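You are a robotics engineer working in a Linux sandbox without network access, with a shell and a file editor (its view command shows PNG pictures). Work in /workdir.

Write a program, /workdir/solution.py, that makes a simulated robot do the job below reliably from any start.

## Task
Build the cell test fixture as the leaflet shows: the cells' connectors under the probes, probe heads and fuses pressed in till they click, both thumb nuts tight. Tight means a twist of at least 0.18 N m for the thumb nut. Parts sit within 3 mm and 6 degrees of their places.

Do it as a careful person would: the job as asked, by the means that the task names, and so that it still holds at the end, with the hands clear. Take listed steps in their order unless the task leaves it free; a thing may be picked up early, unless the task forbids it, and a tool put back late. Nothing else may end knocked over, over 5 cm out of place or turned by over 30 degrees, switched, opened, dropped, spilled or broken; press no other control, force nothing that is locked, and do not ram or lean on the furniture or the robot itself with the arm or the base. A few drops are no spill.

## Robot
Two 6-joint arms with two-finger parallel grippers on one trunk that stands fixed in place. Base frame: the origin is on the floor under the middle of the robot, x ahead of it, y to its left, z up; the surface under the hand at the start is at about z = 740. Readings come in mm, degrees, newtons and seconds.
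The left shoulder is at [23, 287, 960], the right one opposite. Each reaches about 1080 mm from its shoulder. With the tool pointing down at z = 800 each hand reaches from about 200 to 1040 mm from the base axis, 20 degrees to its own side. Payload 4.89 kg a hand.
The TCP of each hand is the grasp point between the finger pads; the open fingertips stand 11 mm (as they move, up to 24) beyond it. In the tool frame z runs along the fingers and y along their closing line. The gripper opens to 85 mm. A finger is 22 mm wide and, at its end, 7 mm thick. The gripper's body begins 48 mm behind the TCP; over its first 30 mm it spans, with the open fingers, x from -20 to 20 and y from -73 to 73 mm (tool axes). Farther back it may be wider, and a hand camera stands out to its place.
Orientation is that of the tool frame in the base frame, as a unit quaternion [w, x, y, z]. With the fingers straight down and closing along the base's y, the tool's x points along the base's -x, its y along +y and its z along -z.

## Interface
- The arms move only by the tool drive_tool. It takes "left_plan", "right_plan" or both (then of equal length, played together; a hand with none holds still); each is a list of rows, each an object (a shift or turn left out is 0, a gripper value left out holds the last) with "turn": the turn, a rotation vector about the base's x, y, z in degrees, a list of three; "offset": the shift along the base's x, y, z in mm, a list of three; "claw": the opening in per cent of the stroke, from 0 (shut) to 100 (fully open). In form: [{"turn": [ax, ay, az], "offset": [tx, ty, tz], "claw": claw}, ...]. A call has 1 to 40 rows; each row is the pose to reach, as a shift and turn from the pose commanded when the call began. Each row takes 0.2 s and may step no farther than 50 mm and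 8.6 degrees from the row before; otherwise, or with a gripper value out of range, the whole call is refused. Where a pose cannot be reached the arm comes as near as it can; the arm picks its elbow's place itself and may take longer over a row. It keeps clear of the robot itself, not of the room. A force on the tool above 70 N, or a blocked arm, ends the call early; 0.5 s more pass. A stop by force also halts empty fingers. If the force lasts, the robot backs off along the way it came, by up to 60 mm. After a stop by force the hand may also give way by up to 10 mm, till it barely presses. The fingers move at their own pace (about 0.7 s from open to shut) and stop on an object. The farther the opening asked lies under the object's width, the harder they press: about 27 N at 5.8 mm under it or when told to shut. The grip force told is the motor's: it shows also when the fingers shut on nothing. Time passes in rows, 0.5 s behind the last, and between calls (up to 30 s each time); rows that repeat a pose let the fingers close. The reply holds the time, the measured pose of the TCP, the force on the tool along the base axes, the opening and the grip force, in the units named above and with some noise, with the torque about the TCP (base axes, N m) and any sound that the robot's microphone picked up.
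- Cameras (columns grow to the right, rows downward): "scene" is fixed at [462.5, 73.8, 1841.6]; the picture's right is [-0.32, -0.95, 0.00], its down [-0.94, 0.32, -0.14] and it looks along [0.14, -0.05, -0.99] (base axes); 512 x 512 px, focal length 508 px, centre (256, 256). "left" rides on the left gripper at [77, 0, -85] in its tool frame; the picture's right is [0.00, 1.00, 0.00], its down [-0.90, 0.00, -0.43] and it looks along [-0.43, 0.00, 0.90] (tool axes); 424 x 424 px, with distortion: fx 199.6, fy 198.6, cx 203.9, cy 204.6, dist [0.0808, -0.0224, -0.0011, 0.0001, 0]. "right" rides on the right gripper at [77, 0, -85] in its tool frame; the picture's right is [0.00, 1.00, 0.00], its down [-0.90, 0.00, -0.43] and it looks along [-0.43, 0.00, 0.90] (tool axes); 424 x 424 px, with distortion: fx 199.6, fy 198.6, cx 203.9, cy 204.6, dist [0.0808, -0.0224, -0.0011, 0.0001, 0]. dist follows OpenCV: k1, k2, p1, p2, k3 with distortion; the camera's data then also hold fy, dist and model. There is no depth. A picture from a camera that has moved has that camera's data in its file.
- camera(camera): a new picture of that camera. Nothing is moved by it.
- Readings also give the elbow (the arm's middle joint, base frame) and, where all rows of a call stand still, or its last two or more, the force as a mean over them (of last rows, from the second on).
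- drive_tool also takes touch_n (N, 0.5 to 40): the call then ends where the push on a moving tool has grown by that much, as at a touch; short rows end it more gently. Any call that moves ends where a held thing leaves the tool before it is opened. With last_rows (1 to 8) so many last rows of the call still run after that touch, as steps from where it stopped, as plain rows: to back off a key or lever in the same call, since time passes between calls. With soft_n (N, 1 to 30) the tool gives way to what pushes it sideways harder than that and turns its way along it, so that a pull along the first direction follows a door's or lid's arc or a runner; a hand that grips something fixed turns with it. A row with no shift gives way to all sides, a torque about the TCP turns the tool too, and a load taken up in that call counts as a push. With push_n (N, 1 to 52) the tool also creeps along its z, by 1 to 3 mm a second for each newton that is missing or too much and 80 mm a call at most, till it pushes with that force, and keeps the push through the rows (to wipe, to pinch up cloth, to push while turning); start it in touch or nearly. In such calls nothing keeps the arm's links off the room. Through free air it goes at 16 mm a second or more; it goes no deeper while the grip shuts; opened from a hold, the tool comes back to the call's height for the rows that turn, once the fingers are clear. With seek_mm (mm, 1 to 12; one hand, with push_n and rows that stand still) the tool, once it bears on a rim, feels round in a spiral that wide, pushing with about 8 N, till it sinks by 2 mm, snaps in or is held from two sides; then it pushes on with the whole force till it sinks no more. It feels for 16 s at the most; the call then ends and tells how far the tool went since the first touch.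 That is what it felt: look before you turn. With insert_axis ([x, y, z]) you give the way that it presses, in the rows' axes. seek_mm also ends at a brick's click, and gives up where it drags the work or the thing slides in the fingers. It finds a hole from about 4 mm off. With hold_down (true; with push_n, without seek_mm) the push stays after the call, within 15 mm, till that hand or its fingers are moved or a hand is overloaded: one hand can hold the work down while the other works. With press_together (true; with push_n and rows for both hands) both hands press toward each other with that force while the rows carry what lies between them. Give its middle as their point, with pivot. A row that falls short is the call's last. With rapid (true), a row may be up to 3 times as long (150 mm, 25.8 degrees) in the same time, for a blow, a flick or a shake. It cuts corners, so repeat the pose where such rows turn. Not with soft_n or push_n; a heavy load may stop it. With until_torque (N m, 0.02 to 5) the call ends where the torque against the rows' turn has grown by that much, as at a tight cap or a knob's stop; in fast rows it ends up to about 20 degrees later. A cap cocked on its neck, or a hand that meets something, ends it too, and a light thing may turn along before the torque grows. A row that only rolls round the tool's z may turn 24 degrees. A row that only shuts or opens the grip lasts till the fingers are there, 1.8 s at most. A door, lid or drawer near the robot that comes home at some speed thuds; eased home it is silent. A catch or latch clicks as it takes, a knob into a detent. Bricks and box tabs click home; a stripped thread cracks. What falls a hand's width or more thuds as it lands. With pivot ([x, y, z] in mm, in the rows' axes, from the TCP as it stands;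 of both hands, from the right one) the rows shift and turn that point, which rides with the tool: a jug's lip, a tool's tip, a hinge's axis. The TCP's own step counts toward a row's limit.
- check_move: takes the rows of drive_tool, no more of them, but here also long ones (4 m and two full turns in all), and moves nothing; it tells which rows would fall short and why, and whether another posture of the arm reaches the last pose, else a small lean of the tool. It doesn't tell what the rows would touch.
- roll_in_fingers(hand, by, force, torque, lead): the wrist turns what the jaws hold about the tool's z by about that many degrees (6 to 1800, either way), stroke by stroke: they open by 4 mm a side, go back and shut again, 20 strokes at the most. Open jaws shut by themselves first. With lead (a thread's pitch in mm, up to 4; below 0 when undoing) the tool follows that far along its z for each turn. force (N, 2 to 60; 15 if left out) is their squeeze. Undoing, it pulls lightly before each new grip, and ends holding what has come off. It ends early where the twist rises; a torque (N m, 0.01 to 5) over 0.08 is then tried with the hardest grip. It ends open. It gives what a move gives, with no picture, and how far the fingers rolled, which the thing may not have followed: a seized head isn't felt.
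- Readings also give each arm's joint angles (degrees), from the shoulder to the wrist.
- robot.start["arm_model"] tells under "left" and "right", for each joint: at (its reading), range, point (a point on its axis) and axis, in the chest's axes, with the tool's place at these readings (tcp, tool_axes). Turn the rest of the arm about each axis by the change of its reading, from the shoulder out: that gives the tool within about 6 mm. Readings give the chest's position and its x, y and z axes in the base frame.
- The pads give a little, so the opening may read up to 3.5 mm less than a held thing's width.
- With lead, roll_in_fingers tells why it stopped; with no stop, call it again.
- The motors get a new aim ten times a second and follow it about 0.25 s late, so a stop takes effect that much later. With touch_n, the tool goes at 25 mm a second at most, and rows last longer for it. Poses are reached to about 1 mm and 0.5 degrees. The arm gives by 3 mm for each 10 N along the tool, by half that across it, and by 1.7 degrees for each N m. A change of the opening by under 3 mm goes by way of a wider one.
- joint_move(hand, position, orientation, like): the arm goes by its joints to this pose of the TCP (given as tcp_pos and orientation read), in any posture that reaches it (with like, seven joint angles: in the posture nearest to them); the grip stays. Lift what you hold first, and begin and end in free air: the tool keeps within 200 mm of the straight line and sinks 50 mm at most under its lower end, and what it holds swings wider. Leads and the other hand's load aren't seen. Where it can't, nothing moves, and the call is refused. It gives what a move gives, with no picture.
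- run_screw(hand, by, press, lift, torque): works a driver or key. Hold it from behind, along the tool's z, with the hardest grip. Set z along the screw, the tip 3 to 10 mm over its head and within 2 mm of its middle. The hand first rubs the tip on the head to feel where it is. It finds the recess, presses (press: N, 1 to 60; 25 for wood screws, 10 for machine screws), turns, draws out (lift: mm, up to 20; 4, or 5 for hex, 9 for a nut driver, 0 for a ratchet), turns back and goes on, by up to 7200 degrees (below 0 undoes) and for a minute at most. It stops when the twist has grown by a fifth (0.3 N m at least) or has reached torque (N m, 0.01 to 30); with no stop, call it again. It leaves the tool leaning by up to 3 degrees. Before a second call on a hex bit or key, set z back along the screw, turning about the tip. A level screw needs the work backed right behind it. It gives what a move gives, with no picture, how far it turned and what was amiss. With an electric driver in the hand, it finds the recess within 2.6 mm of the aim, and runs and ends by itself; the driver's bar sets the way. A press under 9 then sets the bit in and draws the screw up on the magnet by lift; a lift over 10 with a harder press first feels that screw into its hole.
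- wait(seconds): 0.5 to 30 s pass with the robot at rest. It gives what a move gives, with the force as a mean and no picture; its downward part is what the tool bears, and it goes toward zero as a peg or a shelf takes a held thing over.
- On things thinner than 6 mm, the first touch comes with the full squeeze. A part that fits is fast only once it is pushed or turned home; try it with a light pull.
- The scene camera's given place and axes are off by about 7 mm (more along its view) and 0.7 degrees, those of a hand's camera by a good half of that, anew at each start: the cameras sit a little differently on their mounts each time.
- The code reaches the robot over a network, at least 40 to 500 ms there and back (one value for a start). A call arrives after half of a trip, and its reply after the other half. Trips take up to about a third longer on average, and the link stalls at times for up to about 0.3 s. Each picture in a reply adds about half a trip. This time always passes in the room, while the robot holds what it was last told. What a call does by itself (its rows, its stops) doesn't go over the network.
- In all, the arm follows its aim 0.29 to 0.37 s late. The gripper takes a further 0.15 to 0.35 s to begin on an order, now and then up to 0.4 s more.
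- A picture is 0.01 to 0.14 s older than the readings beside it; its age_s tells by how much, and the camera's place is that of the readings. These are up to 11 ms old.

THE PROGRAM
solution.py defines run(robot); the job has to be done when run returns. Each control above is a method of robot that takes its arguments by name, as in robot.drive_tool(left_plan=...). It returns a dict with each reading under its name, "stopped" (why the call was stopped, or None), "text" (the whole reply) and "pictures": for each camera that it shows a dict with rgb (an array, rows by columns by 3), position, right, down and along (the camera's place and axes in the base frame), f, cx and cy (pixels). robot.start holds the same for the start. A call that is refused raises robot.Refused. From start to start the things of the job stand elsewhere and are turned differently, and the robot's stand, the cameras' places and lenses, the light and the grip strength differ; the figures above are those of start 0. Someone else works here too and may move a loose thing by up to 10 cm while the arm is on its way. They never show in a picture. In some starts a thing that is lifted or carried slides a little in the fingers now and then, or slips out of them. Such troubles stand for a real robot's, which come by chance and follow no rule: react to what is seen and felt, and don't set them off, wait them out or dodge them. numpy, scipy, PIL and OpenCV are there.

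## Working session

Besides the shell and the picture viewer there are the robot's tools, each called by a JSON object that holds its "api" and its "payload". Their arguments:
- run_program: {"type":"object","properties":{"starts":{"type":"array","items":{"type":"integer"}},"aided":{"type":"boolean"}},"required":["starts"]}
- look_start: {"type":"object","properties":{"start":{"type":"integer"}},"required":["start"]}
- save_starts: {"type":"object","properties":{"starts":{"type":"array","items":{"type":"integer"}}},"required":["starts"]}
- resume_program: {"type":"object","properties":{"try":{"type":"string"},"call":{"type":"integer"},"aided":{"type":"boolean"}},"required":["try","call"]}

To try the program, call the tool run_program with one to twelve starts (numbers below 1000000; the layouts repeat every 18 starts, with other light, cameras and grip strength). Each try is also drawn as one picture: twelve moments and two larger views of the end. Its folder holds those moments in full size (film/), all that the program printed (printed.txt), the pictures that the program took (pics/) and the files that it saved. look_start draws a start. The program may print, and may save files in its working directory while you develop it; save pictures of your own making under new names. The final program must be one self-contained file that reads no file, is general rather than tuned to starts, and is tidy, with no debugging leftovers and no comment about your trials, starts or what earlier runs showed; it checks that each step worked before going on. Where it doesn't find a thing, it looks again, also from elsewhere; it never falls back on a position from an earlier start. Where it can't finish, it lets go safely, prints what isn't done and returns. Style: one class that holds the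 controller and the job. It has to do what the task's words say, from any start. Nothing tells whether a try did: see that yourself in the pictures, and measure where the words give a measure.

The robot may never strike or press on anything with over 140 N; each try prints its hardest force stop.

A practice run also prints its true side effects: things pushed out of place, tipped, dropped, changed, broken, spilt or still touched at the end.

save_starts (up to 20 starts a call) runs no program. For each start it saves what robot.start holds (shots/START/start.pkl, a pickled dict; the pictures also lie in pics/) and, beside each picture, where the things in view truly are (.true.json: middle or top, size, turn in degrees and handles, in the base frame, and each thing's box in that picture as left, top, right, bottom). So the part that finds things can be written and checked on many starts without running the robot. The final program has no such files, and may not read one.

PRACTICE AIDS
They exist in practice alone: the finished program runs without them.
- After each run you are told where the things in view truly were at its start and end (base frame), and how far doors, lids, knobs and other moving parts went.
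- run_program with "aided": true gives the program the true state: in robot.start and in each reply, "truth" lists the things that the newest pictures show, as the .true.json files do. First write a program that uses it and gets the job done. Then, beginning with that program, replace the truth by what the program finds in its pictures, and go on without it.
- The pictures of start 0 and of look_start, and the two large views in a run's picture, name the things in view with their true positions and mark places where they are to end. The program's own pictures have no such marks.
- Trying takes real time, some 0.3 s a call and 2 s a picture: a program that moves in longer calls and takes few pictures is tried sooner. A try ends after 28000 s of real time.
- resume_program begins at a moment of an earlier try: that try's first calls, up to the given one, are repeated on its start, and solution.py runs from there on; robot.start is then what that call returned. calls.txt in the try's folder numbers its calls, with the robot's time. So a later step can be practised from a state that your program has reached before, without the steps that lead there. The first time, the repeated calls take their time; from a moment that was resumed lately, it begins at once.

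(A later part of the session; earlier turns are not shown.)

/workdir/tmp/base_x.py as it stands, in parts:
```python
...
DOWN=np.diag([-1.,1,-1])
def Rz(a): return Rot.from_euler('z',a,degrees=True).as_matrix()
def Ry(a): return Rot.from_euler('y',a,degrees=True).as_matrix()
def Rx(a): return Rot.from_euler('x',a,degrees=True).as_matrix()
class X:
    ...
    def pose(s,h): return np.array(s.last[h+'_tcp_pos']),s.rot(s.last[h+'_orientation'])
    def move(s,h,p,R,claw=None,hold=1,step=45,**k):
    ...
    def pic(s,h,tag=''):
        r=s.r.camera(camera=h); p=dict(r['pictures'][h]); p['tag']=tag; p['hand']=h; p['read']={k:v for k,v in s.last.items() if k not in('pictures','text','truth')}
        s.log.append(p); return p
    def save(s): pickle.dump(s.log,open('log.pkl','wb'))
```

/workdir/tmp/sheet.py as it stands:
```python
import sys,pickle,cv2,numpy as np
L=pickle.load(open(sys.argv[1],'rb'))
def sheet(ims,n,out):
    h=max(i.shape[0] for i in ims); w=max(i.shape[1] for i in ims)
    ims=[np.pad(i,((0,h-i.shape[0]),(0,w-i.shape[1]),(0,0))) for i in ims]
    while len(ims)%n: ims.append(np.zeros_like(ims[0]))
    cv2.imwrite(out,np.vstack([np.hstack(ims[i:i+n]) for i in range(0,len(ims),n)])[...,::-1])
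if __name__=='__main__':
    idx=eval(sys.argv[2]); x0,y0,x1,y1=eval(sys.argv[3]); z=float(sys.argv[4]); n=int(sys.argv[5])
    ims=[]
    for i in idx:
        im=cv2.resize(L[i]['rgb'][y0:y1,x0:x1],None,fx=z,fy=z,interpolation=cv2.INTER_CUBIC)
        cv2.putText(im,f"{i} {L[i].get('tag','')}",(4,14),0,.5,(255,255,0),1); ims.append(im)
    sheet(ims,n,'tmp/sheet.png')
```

```bash
cd /workdir; d=$(ls -d runs/* | tail -1); head -46 $d/printed.txt | cut -c1-150
```

```text
 d [   0.    0. -180.] got [ 1.00e-01  9.00e-01 -1.81e+02] meas-cmd [ 0.1  0.9 -1. ] [0.0, 0.0, 1.0, 0.0] 1.8 None
zero d [0. 0. 0.] got [0.1 0.  0. ] meas-cmd [ 0.2  0.9 -1. ] [0.0, 0.0, 1.0, 0.0] 3.1 None
zero d [0. 0. 0.] got [0. 0. 0.] meas-cmd [ 0.2  0.9 -1. ] [0.0, 0.0, 1.0, 0.0] 4.4 None
x.3 d [0.3 0.  0. ] got [ 0.8  0.4 -0.1] meas-cmd [ 0.7  1.3 -1.1] [0.0, 0.0, 1.0, 0.0] 5.7 None
x.3 d [0.3 0.  0. ] got [ 0.6 -1.   0. ] meas-cmd [ 1.   0.3 -1.1] [0.0, 0.0, 1.0, 0.0] 7.0 None
x.3 d [0.3 0.  0. ] got [0. 0. 0.] meas-cmd [ 0.7  0.3 -1.1] [0.0, 0.0, 1.0, 0.0] 8.3 None
x.3 d [0.3 0.  0. ] got [0.  0.1 0. ] meas-cmd [ 0.4  0.4 -1.1] [0.0, 0.0, 1.0, 0.0] 9.6 None
x.3 d [0.3 0.  0. ] got [ 0.3 -0.9  0.1] meas-cmd [ 0.4 -0.5 -1. ] [0.0, 0.0, 1.0, 0.0] 10.9 None
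x.3 d [0.3 0.  0. ] got [0. 0. 0.] meas-cmd [ 0.1 -0.5 -1. ] [0.0, 0.0, 1.0, 0.0] 12.2 None
x.3 d [0.3 0.  0. ] got [0.1 0.1 1. ] meas-cmd [-0.1 -0.4  0. ] [0.0, 0.0, 1.0, 0.0] 13.5 None
x.3 d [0.3 0.  0. ] got [ 1.3 -0.5 -0.2] meas-cmd [ 0.9 -0.9 -0.2] [0.0, 0.0, 1.0, 0.0] 14.8 None
x-.3 d [-0.3  0.   0. ] got [-1.4  0.5  0. ] meas-cmd [-0.2 -0.4 -0.2] [0.0, 0.0, 1.0, 0.0] 16.1 None
x-.3 d [-0.3  0.   0. ] got [0.2 0.1 1.3] meas-cmd [ 0.3 -0.3  1.1] [0.0, 0.0, 1.0, 0.0] 17.5 None
x-.3 d [-0.3  0.   0. ] got [-1.6  0.2 -0.3] meas-cmd [-1.  -0.1  0.8] [0.0, 0.0, 1.0, 0.0] 18.8 None
x-.3 d [-0.3  0.   0. ] got [0. 0. 0.] meas-cmd [-0.7 -0.1  0.8] [0.0, 0.0, 1.0, 0.0] 20.1 None
x-.3 d [-0.3  0.   0. ] got [0. 0. 0.] meas-cmd [-0.4 -0.1  0.8] [0.0, 0.0, 1.0, 0.0] 21.3 None
x-.3 d [-0.3  0.   0. ] got [0. 0. 0.] meas-cmd [-0.1 -0.1  0.8] [0.0, 0.0, 1.0, 0.0] 22.6 None
y1 d [0. 1. 0.] got [ 0.5  1.4 -0.2] meas-cmd [0.4 0.3 0.6] [0.0, 0.0, 1.0, 0.0] 24.0 None
y1 d [0. 1. 0.] got [-0.5  1.  -0.9] meas-cmd [-0.1  0.3 -0.3] [0.0, 0.0, 1.0, 0.0] 25.3 None
y1 d [0. 1. 0.] got [0.5 1.1 0.1] meas-cmd [ 0.4  0.4 -0.2] [0.0, 0.0, 1.0, 0.0] 26.6 None
y1 d [0. 1. 0.] got [-0.6  1.1 -0.1] meas-cmd [-0.2  0.5 -0.3] [0.0, 0.0, 1.0, 0.0] 27.9 None
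z3 d [ 0.  0. -3.] got [ 0.  -0.1 -2.9] meas-cmd [-0.2  0.4 -0.2] [0.0, 0.0, 1.0, 0.0] 29.2 None
z3 d [ 0.  0. -3.] got [-0.6  0.9 -3.1] meas-cmd [-0.8  1.3 -0.3] [0.0, 0.0, 1.0, 0.0] 30.6 None
z3 d [ 0.  0. -3.] got [ 0.3 -0.1 -3.1] meas-cmd [-0.5  1.2 -0.4] [0.0, 0.0, 1.0, 0.0] 31.9 None
z3 d [ 0.  0. -3.] got [ 0.4 -0.8 -2. ] meas-cmd [-0.1  0.4  0.6] [0.0, 0.0, 1.0, 0.0] 33.2 None
up d [ 0.  0. 20.] got [-0.5 -1.5 20.1] meas-cmd [-0.6 -1.1  0.7] [0.0, 0.0, 1.0, 0.0] 34.5 None
down d [  0.   0. -20.] got [  1.2   0.5 -19. ] meas-cmd [ 0.6 -0.6  1.7] [0.0, 0.0, 1.0, 0.0] 35.8 None
up d [ 0.  0. 20.] got [-2.5  0.  18.3] meas-cmd [-1.9 -0.6  0. ] [0.0, 0.0, 1.0, 0.0] 37.1 None
down d [  0.   0. -20.] got [  0.3  -0.5 -19.2] meas-cmd [-1.6 -1.1  0.8] [0.0, 0.0, 1.0, 0.0] 38.4 None
up d [ 0.  0. 20.] got [ 1.2  0.6 20. ] meas-cmd [-0.4 -0.5  0.8] [0.0, 0.0, 1.0, 0.0] 39.7 None
down d [  0.   0. -20.] got [ -0.3   1.8 -20.4] meas-cmd [-0.7  1.3  0.4] [0.0, 0.0, 1.0, 0.0] 41.0 None
up d [ 0.  0. 20.] got [-1.7 -0.9 20.3] meas-cmd [-2.4  0.4  0.7] [0.0, 0.0, 1.0, 0.0] 42.3 None
slow down d [  0.   0. -20.] got [  1.4  -0.6 -20.5] meas-cmd [-1.  -0.2  0.2] [0.0, 0.0, 1.0, 0.0] 45.4 None
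up d [ 0.  0. 20.] got [ 0.4 -0.9 19.3] meas-cmd [-0.6 -1.1 -0.5] [0.0, 0.0, 1.0, 0.0] 46.7 None
slow down d [  0.   0. -20.] got [ -0.2   0.8 -19.1] meas-cmd [-0.8 -0.3  0.4] [0.0, 0.0, 1.0, 0.0] 49.8 None
up d [ 0.  0. 20.] got [ 1.6 -0.1 20.2] meas-cmd [ 0.8 -0.4  0.6] [0.0, 0.0, 1.0, 0.0] 51.2 None
touch down d [  0.   0. -20.] got [ -1.9   0.4 -20. ] meas-cmd [-1.1  0.   0.6] [0.0, 0.0, 1.0, 0.0] 54.3 None
up d [ 0.  0. 20.] got [ 0.8  0.4 19.7] meas-cmd [-0.3  0.4  0.3] [0.0, 0.0, 1.0, 0.0] 55.5 None
touch down d [  0.   0. -20.] got [  1.   -0.2 -20.3] meas-cmd [0.7 0.2 0. ] [0.0, 0.0, 1.0, 0.0] 58.6 None
away d [   0. -100.    0.] got [   0.  -102.4    0.3] meas-cmd [ 0.7 -2.2  0.3] [0.0, 0.0, 1.0, 0.0] 60.4 None
back d [  0. 100.   0.] got [ -0.6 100.1   1.5] meas-cmd [ 0.1 -2.1  1.8] [0.0, 0.0, 1.0, -0.001] 62.1 None
away d [   0. -100.    0.] got [  -0.6 -100.1   -2.7] meas-cmd [-0.5 -2.2 -0.9] [0.0, 0.0, 1.0, 0.0] 63.8 None
back d [  0. 100.   0.] got [ -1.6 103.5   1. ] meas-cmd [-2.1  1.3  0.1] [0.0, 0.0, 1.0, -0.001] 65.5 None
clock: 65.5
left_tcp_pos: [651.4, 242.5, 869.1]
left_orientation: [0.0, 0.0, 1.0, -0.001]
```

```bash
cd /workdir; cat tmp/base_x.py > solution.py; cat >> solution.py <<'E'
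def run(robot):
    x=X(robot)
    h='right'
    def go(h,p,R,claw=None,**k):
        x.move(h,p,R,claw,**k); x.move(h,p,R,claw,**k)
    def still(h,n,claw=None,**k):
        p0=x.pose(h)[0]; t=x.last['clock']
        x.last=robot.drive_tool(**{h+'_plan':[dict(offset=[0,0,0],**({} if claw is None else dict(claw=claw)))]*n},**k)
        print('still',n,k,(x.pose(h)[0]-p0).round(1),x.last[h+'_force'],x.last['stopped'],round(x.last['clock']-t,1),x.last[h+'_width'])
    go('left',[587,45,1010],DOWN,0)
    for i in range(3):
        x.move(h,[470,-300,790],DOWN,30)
        still(h,3,push_n=3); still(h,3,push_n=3); still(h,8,push_n=3); still(h,4,push_n=15)
    print(x.last['text'])
    x.move(h,[470,-300,850],DOWN,100)
    for tag,c,yaw,w,top,g in (('head',(582,-288),-63,20,778,10),('yfuse',(819,-251),-65,12,770,10),('nut',(742,-317),0,28,761,8),('sleeve',(544,-61),0,18,766,10)):
        R=Rz(yaw)@DOWN
        x.move(h,[c[0],c[1],860],R,(w+20)/.85)
        go(h,[c[0],c[1],top-g+24],R)
        still(h,5,0)
        x.move(h,[c[0],c[1],900],R)
        x.move(h,[500,-120,1020],Rx(75)@DOWN)
        for a in (0,90):
            go(h,[500,-30,1030],Rx(75)@Rz(a)@DOWN); x.pic('left',tag); x.pic(h,tag+' held')
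        x.move(h,[500,-120,1020],Rx(75)@DOWN)
        x.move(h,[c[0],c[1],900],R)
        go(h,[c[0],c[1],top-g+24+6],R)
        still(h,6,push_n=1.5)
        still(h,4,(w+20)/.85)
        x.move(h,[c[0],c[1],860],R)
    x.move(h,[500,-400,950],DOWN)
    x.move('left',[600,200,950],DOWN,100)
    go('left',[765,255,860],Ry(-35)@DOWN); x.pic('left','post')
    go('left',[740,150,850],Ry(-35)@DOWN); x.pic('left','post')
    x.move('left',[600,200,930],DOWN)
    print([t for t in robot.camera(camera='scene')['truth'] if t['tilt'] or 'leaf' in t['name'] or 'holder' in t['name'] or 'rest' in t['name']])
    x.save()
E
```

```text
(no output)
```

{"api": "run_program", "payload": {"starts": [4], "aided": true}}

```text
start 4: the program ran to its end; ended at 200 s after 112 calls; force stops 0; side effects: none; picture: runs/007_start4/film.png
truly, at the start (base frame, mm): fixture base middle [703.0, 140.0, 776.0], turned -90.0 degrees; long cell nest middle [625.0, 314.0, 747.0], turned 72.0 degrees; long reference cell middle [763.0, 480.0, 756.0], turned 1.0 degrees; short cell nest middle [644.0, 456.0, 747.0], turned 113.0 degrees; short reference cell middle [765.0, 394.0, 756.0], turned 1.0 degrees; probe bar middle [822.0, 74.0, 749.0], turned -89.0 degrees; spacer sleeve middle [603.0, 21.0, 753.0], turned -148.0 degrees; clamp bush middle [797.0, -275.0, 745.0], turned 64.0 degrees; spacer sleeve middle [544.0, -61.0, 753.0], turned 119.0 degrees; clamp bush middle [715.0, -190.0, 745.0], turned 164.0 degrees; thumb nut middle [712.0, -56.0, 750.0], turned 74.0 degrees; probe head middle [696.0, -136.0, 759.0], turned -23.0 degrees; thumb nut middle [742.0, -317.0, 750.0], turned 133.0 degrees; probe head middle [582.0, -288.0, 759.0], turned -63.0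 degrees; red fuse plug middle [894.0, -117.0, 755.0], turned 73.0 degrees; yellow fuse plug middle [819.0, -251.0, 755.0], turned 115.0 degrees
truly, at the end (base frame, mm): fixture base middle [703.0, 140.0, 776.0], turned -90.0 degrees; long cell nest middle [625.0, 314.0, 747.0], turned 72.0 degrees; long reference cell middle [763.0, 480.0, 756.0], turned 1.0 degrees; short cell nest middle [644.0, 456.0, 747.0], turned 113.0 degrees; short reference cell middle [765.0, 394.0, 756.0], turned 1.0 degrees; probe bar middle [822.0, 74.0, 749.0], turned -89.0 degrees; spacer sleeve middle [603.0, 21.0, 753.0], turned -148.0 degrees; spacer sleeve middle [543.0, -62.0, 753.0], turned 112.0 degrees; clamp bush middle [715.0, -190.0, 745.0], turned 164.0 degrees; thumb nut middle [712.0, -56.0, 750.0], turned 74.0 degrees; probe head middle [696.0, -136.0, 759.0], turned -23.0 degrees; probe head middle [602.0, -277.0, 750.0], turned -63.0 degrees; red fuse plug middle [894.0, -117.0, 755.0], turned 73.0 degrees; yellow fuse plug middle [818.0, -252.0, 755.0], turned 115.0 degrees; cell rest middle [764.0, 437.0, 747.0], turned -89.0 degrees; parts holder middle [650.0, -135.0, 753.0], turned -90.0 degrees
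37.5
move right [ 500. -120. 1020.] err [ 1.7 -4.4 -0.9] [ 0.05  0.3  -0.2 ] None F [-0.8, 0.4, -0.2] w 17.2 38.3
move right [ 500.  -30. 1030.] err [-0.4 -1.5  2.8] [ 0.05 -0.46  0.22] None F [0.3, -0.6, -0.2] w 17.2 37.7
move right [ 500.  -30. 1030.] err [0.4 1.5 0.3] [-0.27 -0.02 -0.16] None F [0.0, 0.4, -0.4] w 17.2 37.8
move right [ 500.  -30. 1030.] err [-0.8  1.7 -2.5] [-0.17  0.27  0.31] None F [0.1, 0.3, -0.5] w 16.8 37.5
move right [ 500.  -30. 1030.] err [ 0.3 -0.4  0.3] [ 0.07 -0.16 -0.33] None F [0.3, -0.9, -0.7] w 16.8 38.3
move right [ 500. -120. 1020.] err [ 0.9  1.  -0.9] [-0.11  0.09  0.07] None F [0.0, 0.3, -0.4] w 16.8 38.0
move right [544. -61. 900.] err [-0.8 -1.4  0.5] [ 0.23 -0.23  0.11] None F [-0.4, -0.1, 0.2] w 16.8 37.4
move right [544. -61. 786.] err [-1.4 -0.5 -1.9] [0.23 0.11 0.11] None F [-0.1, -0.2, -0.3] w 16.8 37.7
move right [544. -61. 786.] err [ 0.7 -0.4  0. ] [-0.34 -0.11 -0.46] None F [0.3, -0.3, -1.1] w 16.8 38.0
still 6 {'push_n': 1.5} [-0.1  0.2 -2.4] [0.2, 0.1, 0.0] None 2.0 16.8
still 4 {} [ 0.  -0.1 -0.9] [0.4, 0.0, -0.6] None 2.1 37.9
move right [544. -61. 860.] err [ 1.7 -2.5  2.6] [0.11 0.23 0.11] None F [0.7, -0.5, 0.6] w 37.9 0.1
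move right [ 500. -400.  950.] err [-2.4  4.5 -4.7] [0.   0.   0.23] None F [0.4, 0.7, 0.1] w 37.9 0.1
move left [600. 200. 950.] err [-1.   1.3  0. ] [ 0.   -0.11  0.  ] None F [0.0, 0.1, 0.1] w 85.0 0.0
move left [765. 255. 860.] err [-1.3  0.3  1. ] [ 0.03  0.09 -0.11] None F [-0.7, 0.6, 0.3] w 85.0 0.1
move left [765. 255. 860.] err [ 0.  -0.3  0.8] [ 0.03 -0.02 -0.11] None F [0.0, -0.8, 0.0] w 85.0 0.1
move left [740. 150. 850.] err [ 1.1  1.4 -0.5] [-0.25 -0.17  0.04] None F [0.6, -0.1, -0.2] w 85.0 0.0
move left [740. 150. 850.] err [-0.8 -0.5  0.4] [ 0.22 -0.02  0.07] None F [-0.1, 0.6, 0.6] w 85.0 0.1
move left [600. 200. 930.] err [ 1.6 -0.9 -0.4] [-0.23 -0.34 -0.11] None F [-0.1, -0.1, -0.4] w 85.0 0.1
[{'name': 'probe head', 'centre': [602.0, -277.0, 750.0], 'size': [26.0, 20.0, 38.0], 'yaw': -63.0, 'tilt': 90, 'foot_top_z': [740.0, 760.0]}, {'name': 'cell rest', 'centre': [764.0, 437.0, 747.0], 'size': [170.0, 100.0, 14.0], 'yaw': -89.0, 'tilt': 0, 'foot_top_z': [740.0, 754.0]}, {'name': 'parts holder', 'centre': [650.0, -135.0, 753.0], 'size': [210.0, 44.0, 26.0], 'yaw': -90.0, 'tilt': 0, 'foot_top_z': [740.0, 766.0]}, {'name': 'fixture leaflet', 'centre': [990.0, 194.0, 873.0], 'size': [420.0, 193.0, 265.0], 'yaw': -93.0, 'tilt': 0, 'foot_top_z': [740.0, 1005.0]}]
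```

```bash
cd /workdir; d=$(ls -d runs/* | tail -1); grep "still\|stopped\|name" $d/printed.txt | cut -c1-400;  python3 tmp/sheet.py $d/log.pkl "[0,2,4,6,8,10,12,14]" "(10,40,210,200)" 2.0 4
```

```text
still 3 {'push_n': 3} [ 0.2 -0.4 -2.7] [0.7, 0.1, -0.4] None 1.5 25.2
still 3 {'push_n': 3} [-0.1  0.2 -3.3] [-0.5, -0.2, -0.6] None 1.5 25.2
still 8 {'push_n': 3} [ 0.4  0.  -7.3] [0.0, 0.2, -0.2] None 2.5 25.2
still 4 {'push_n': 15} [  0.    0.3 -13.1] [-3.3, 0.3, 21.2] None 1.6 25.6
still 3 {'push_n': 3} [ 0.3  0.  -2.8] [0.1, 0.2, -0.4] None 1.5 25.3
still 3 {'push_n': 3} [-0.1  0.  -2.9] [0.6, 0.4, 0.6] None 1.6 25.3
still 8 {'push_n': 3} [ 0.4  0.2 -7.5] [0.0, -0.6, -0.7] None 2.5 25.3
still 4 {'push_n': 15} [-0.1  0.  -4.2] [-3.3, 0.0, 15.9] None 1.7 25.3
still 3 {'push_n': 3} [-0.1  0.1 -3.2] [-0.1, 1.0, -0.1] None 1.5 25.3
still 3 {'push_n': 3} [ 0.  -0.1 -2.7] [0.2, 0.0, 0.6] None 1.5 25.3
still 8 {'push_n': 3} [ 0.   0.2 -7.7] [0.5, -0.2, 0.6] None 2.6 25.3
still 4 {'push_n': 15} [-0.1  0.  -7.5] [-4.1, -0.4, 20.4] None 1.7 25.8
still 5 {} [0.  0.  0.1] [0.5, 0.5, -1.0] None 2.5 19.8
still 6 {'push_n': 1.5} [ 0.3  0.  -3.1] [0.0, 0.8, -0.5] None 2.2 19.8
still 4 {} [0.1 0.1 0.1] [0.3, -0.2, -0.1] None 2.1 39.6
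still 5 {} [0. 0. 0.] [-1.1, -0.9, -0.5] None 2.5 12.0
still 6 {'push_n': 1.5} [ 0.  -0.1 -4.3] [-0.4, -0.7, -0.7] None 2.1 12.0
still 4 {} [ 0.  -0.1  0. ] [0.3, -0.4, -0.2] None 2.1 31.8
still 5 {} [ 0.  -0.1  0. ] [0.0, -0.3, 0.5] None 2.5 27.8
still 6 {'push_n': 1.5} [ 0.   0.  -3.9] [-0.1, 0.6, -0.6] None 2.1 27.8
still 4 {} [-0.1  0.   0. ] [0.6, 0.5, 0.4] None 2.3 48.3
still 5 {} [0.  0.1 0.1] [0.6, -0.2, -0.1] None 2.5 17.2
still 6 {'push_n': 1.5} [-0.1  0.2 -2.4] [0.2, 0.1, 0.0] None 2.0 16.8
still 4 {} [ 0.  -0.1 -0.9] [0.4, 0.0, -0.6] None 2.1 37.9
[{'name': 'probe head', 'centre': [602.0, -277.0, 750.0], 'size': [26.0, 20.0, 38.0], 'yaw': -63.0, 'tilt': 90, 'foot_top_z': [740.0, 760.0]}, {'name': 'cell rest', 'centre': [764.0, 437.0, 747.0], 'size': [170.0, 100.0, 14.0], 'yaw': -89.0, 'tilt': 0, 'foot_top_z': [740.0, 754.0]}, {'name': 'parts holder', 'centre': [650.0, -135.0, 753.0], 'size': [210.0, 44.0, 26.0], 'yaw': -90.0, 'tilt': 0, 'fo
```

View /workdir/tmp/sheet.png

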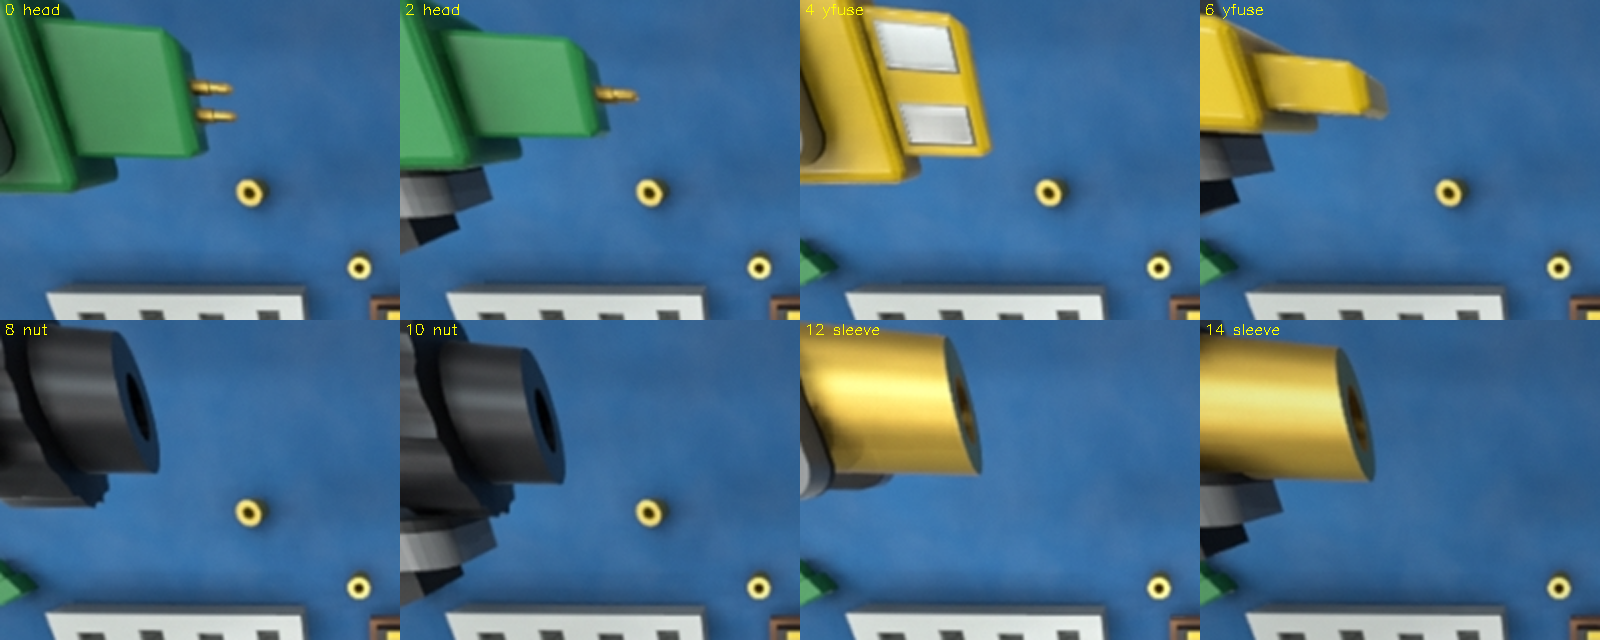

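```bash
cd /workdir; mkdir -p src
cat tmp/base_x.py > solution.py; cat >> solution.py <<'E'
def run(robot):
    x=X(robot)
    T={}
    def note():
        for t in robot.camera(camera='scene')['truth']: T[(t['name'],tuple(t['centre']))]=t
    x.move('right',[430,-480,1020],DOWN,100)
    x.move('left',[430,480,1020],DOWN,100)
    r=robot.camera(camera='scene'); p=dict(r['pictures']['scene']); p.update(tag='scene',hand='scene',truth=r['truth']); x.log.append(p)
    def pic(h,tag):
        r=robot.camera(camera=h); p=dict(r['pictures'][h]); p.update(tag=tag,hand=h,truth=r['truth'],read={k:v for k,v in x.last.items() if k not in('pictures','text','truth')}); x.log.append(p)
    def thing(n):
        for p in x.log:
            for t in p['truth']:
                if t['name']==n: return t
    for h,s in (('left',1),('right',-1)):
        for (a,b,yaw) in ((560,430,0),(820,430,0),(800,130,0),(560,130,0)):
            x.move(h,[a,s*b,960],Rz(yaw)@DOWN); pic(h,'survey')
        t=thing('fixture base' if h=='left' else 'parts holder'); c=np.array(t['centre'][:2])
        b=np.array([60,420*s]); d=np.linalg.norm(c-b); c=b+(c-b)*min(1,860/d)
        for yaw,z in ((-100,880),(0,850),(100,880),(0,920)):
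            x.move(h,[c[0],c[1],z],Rz(yaw)@DOWN); pic(h,'cal')
        x.move(h,[430,480*s,1020],DOWN)
    x.save()
E
```

```text
(no output)
```

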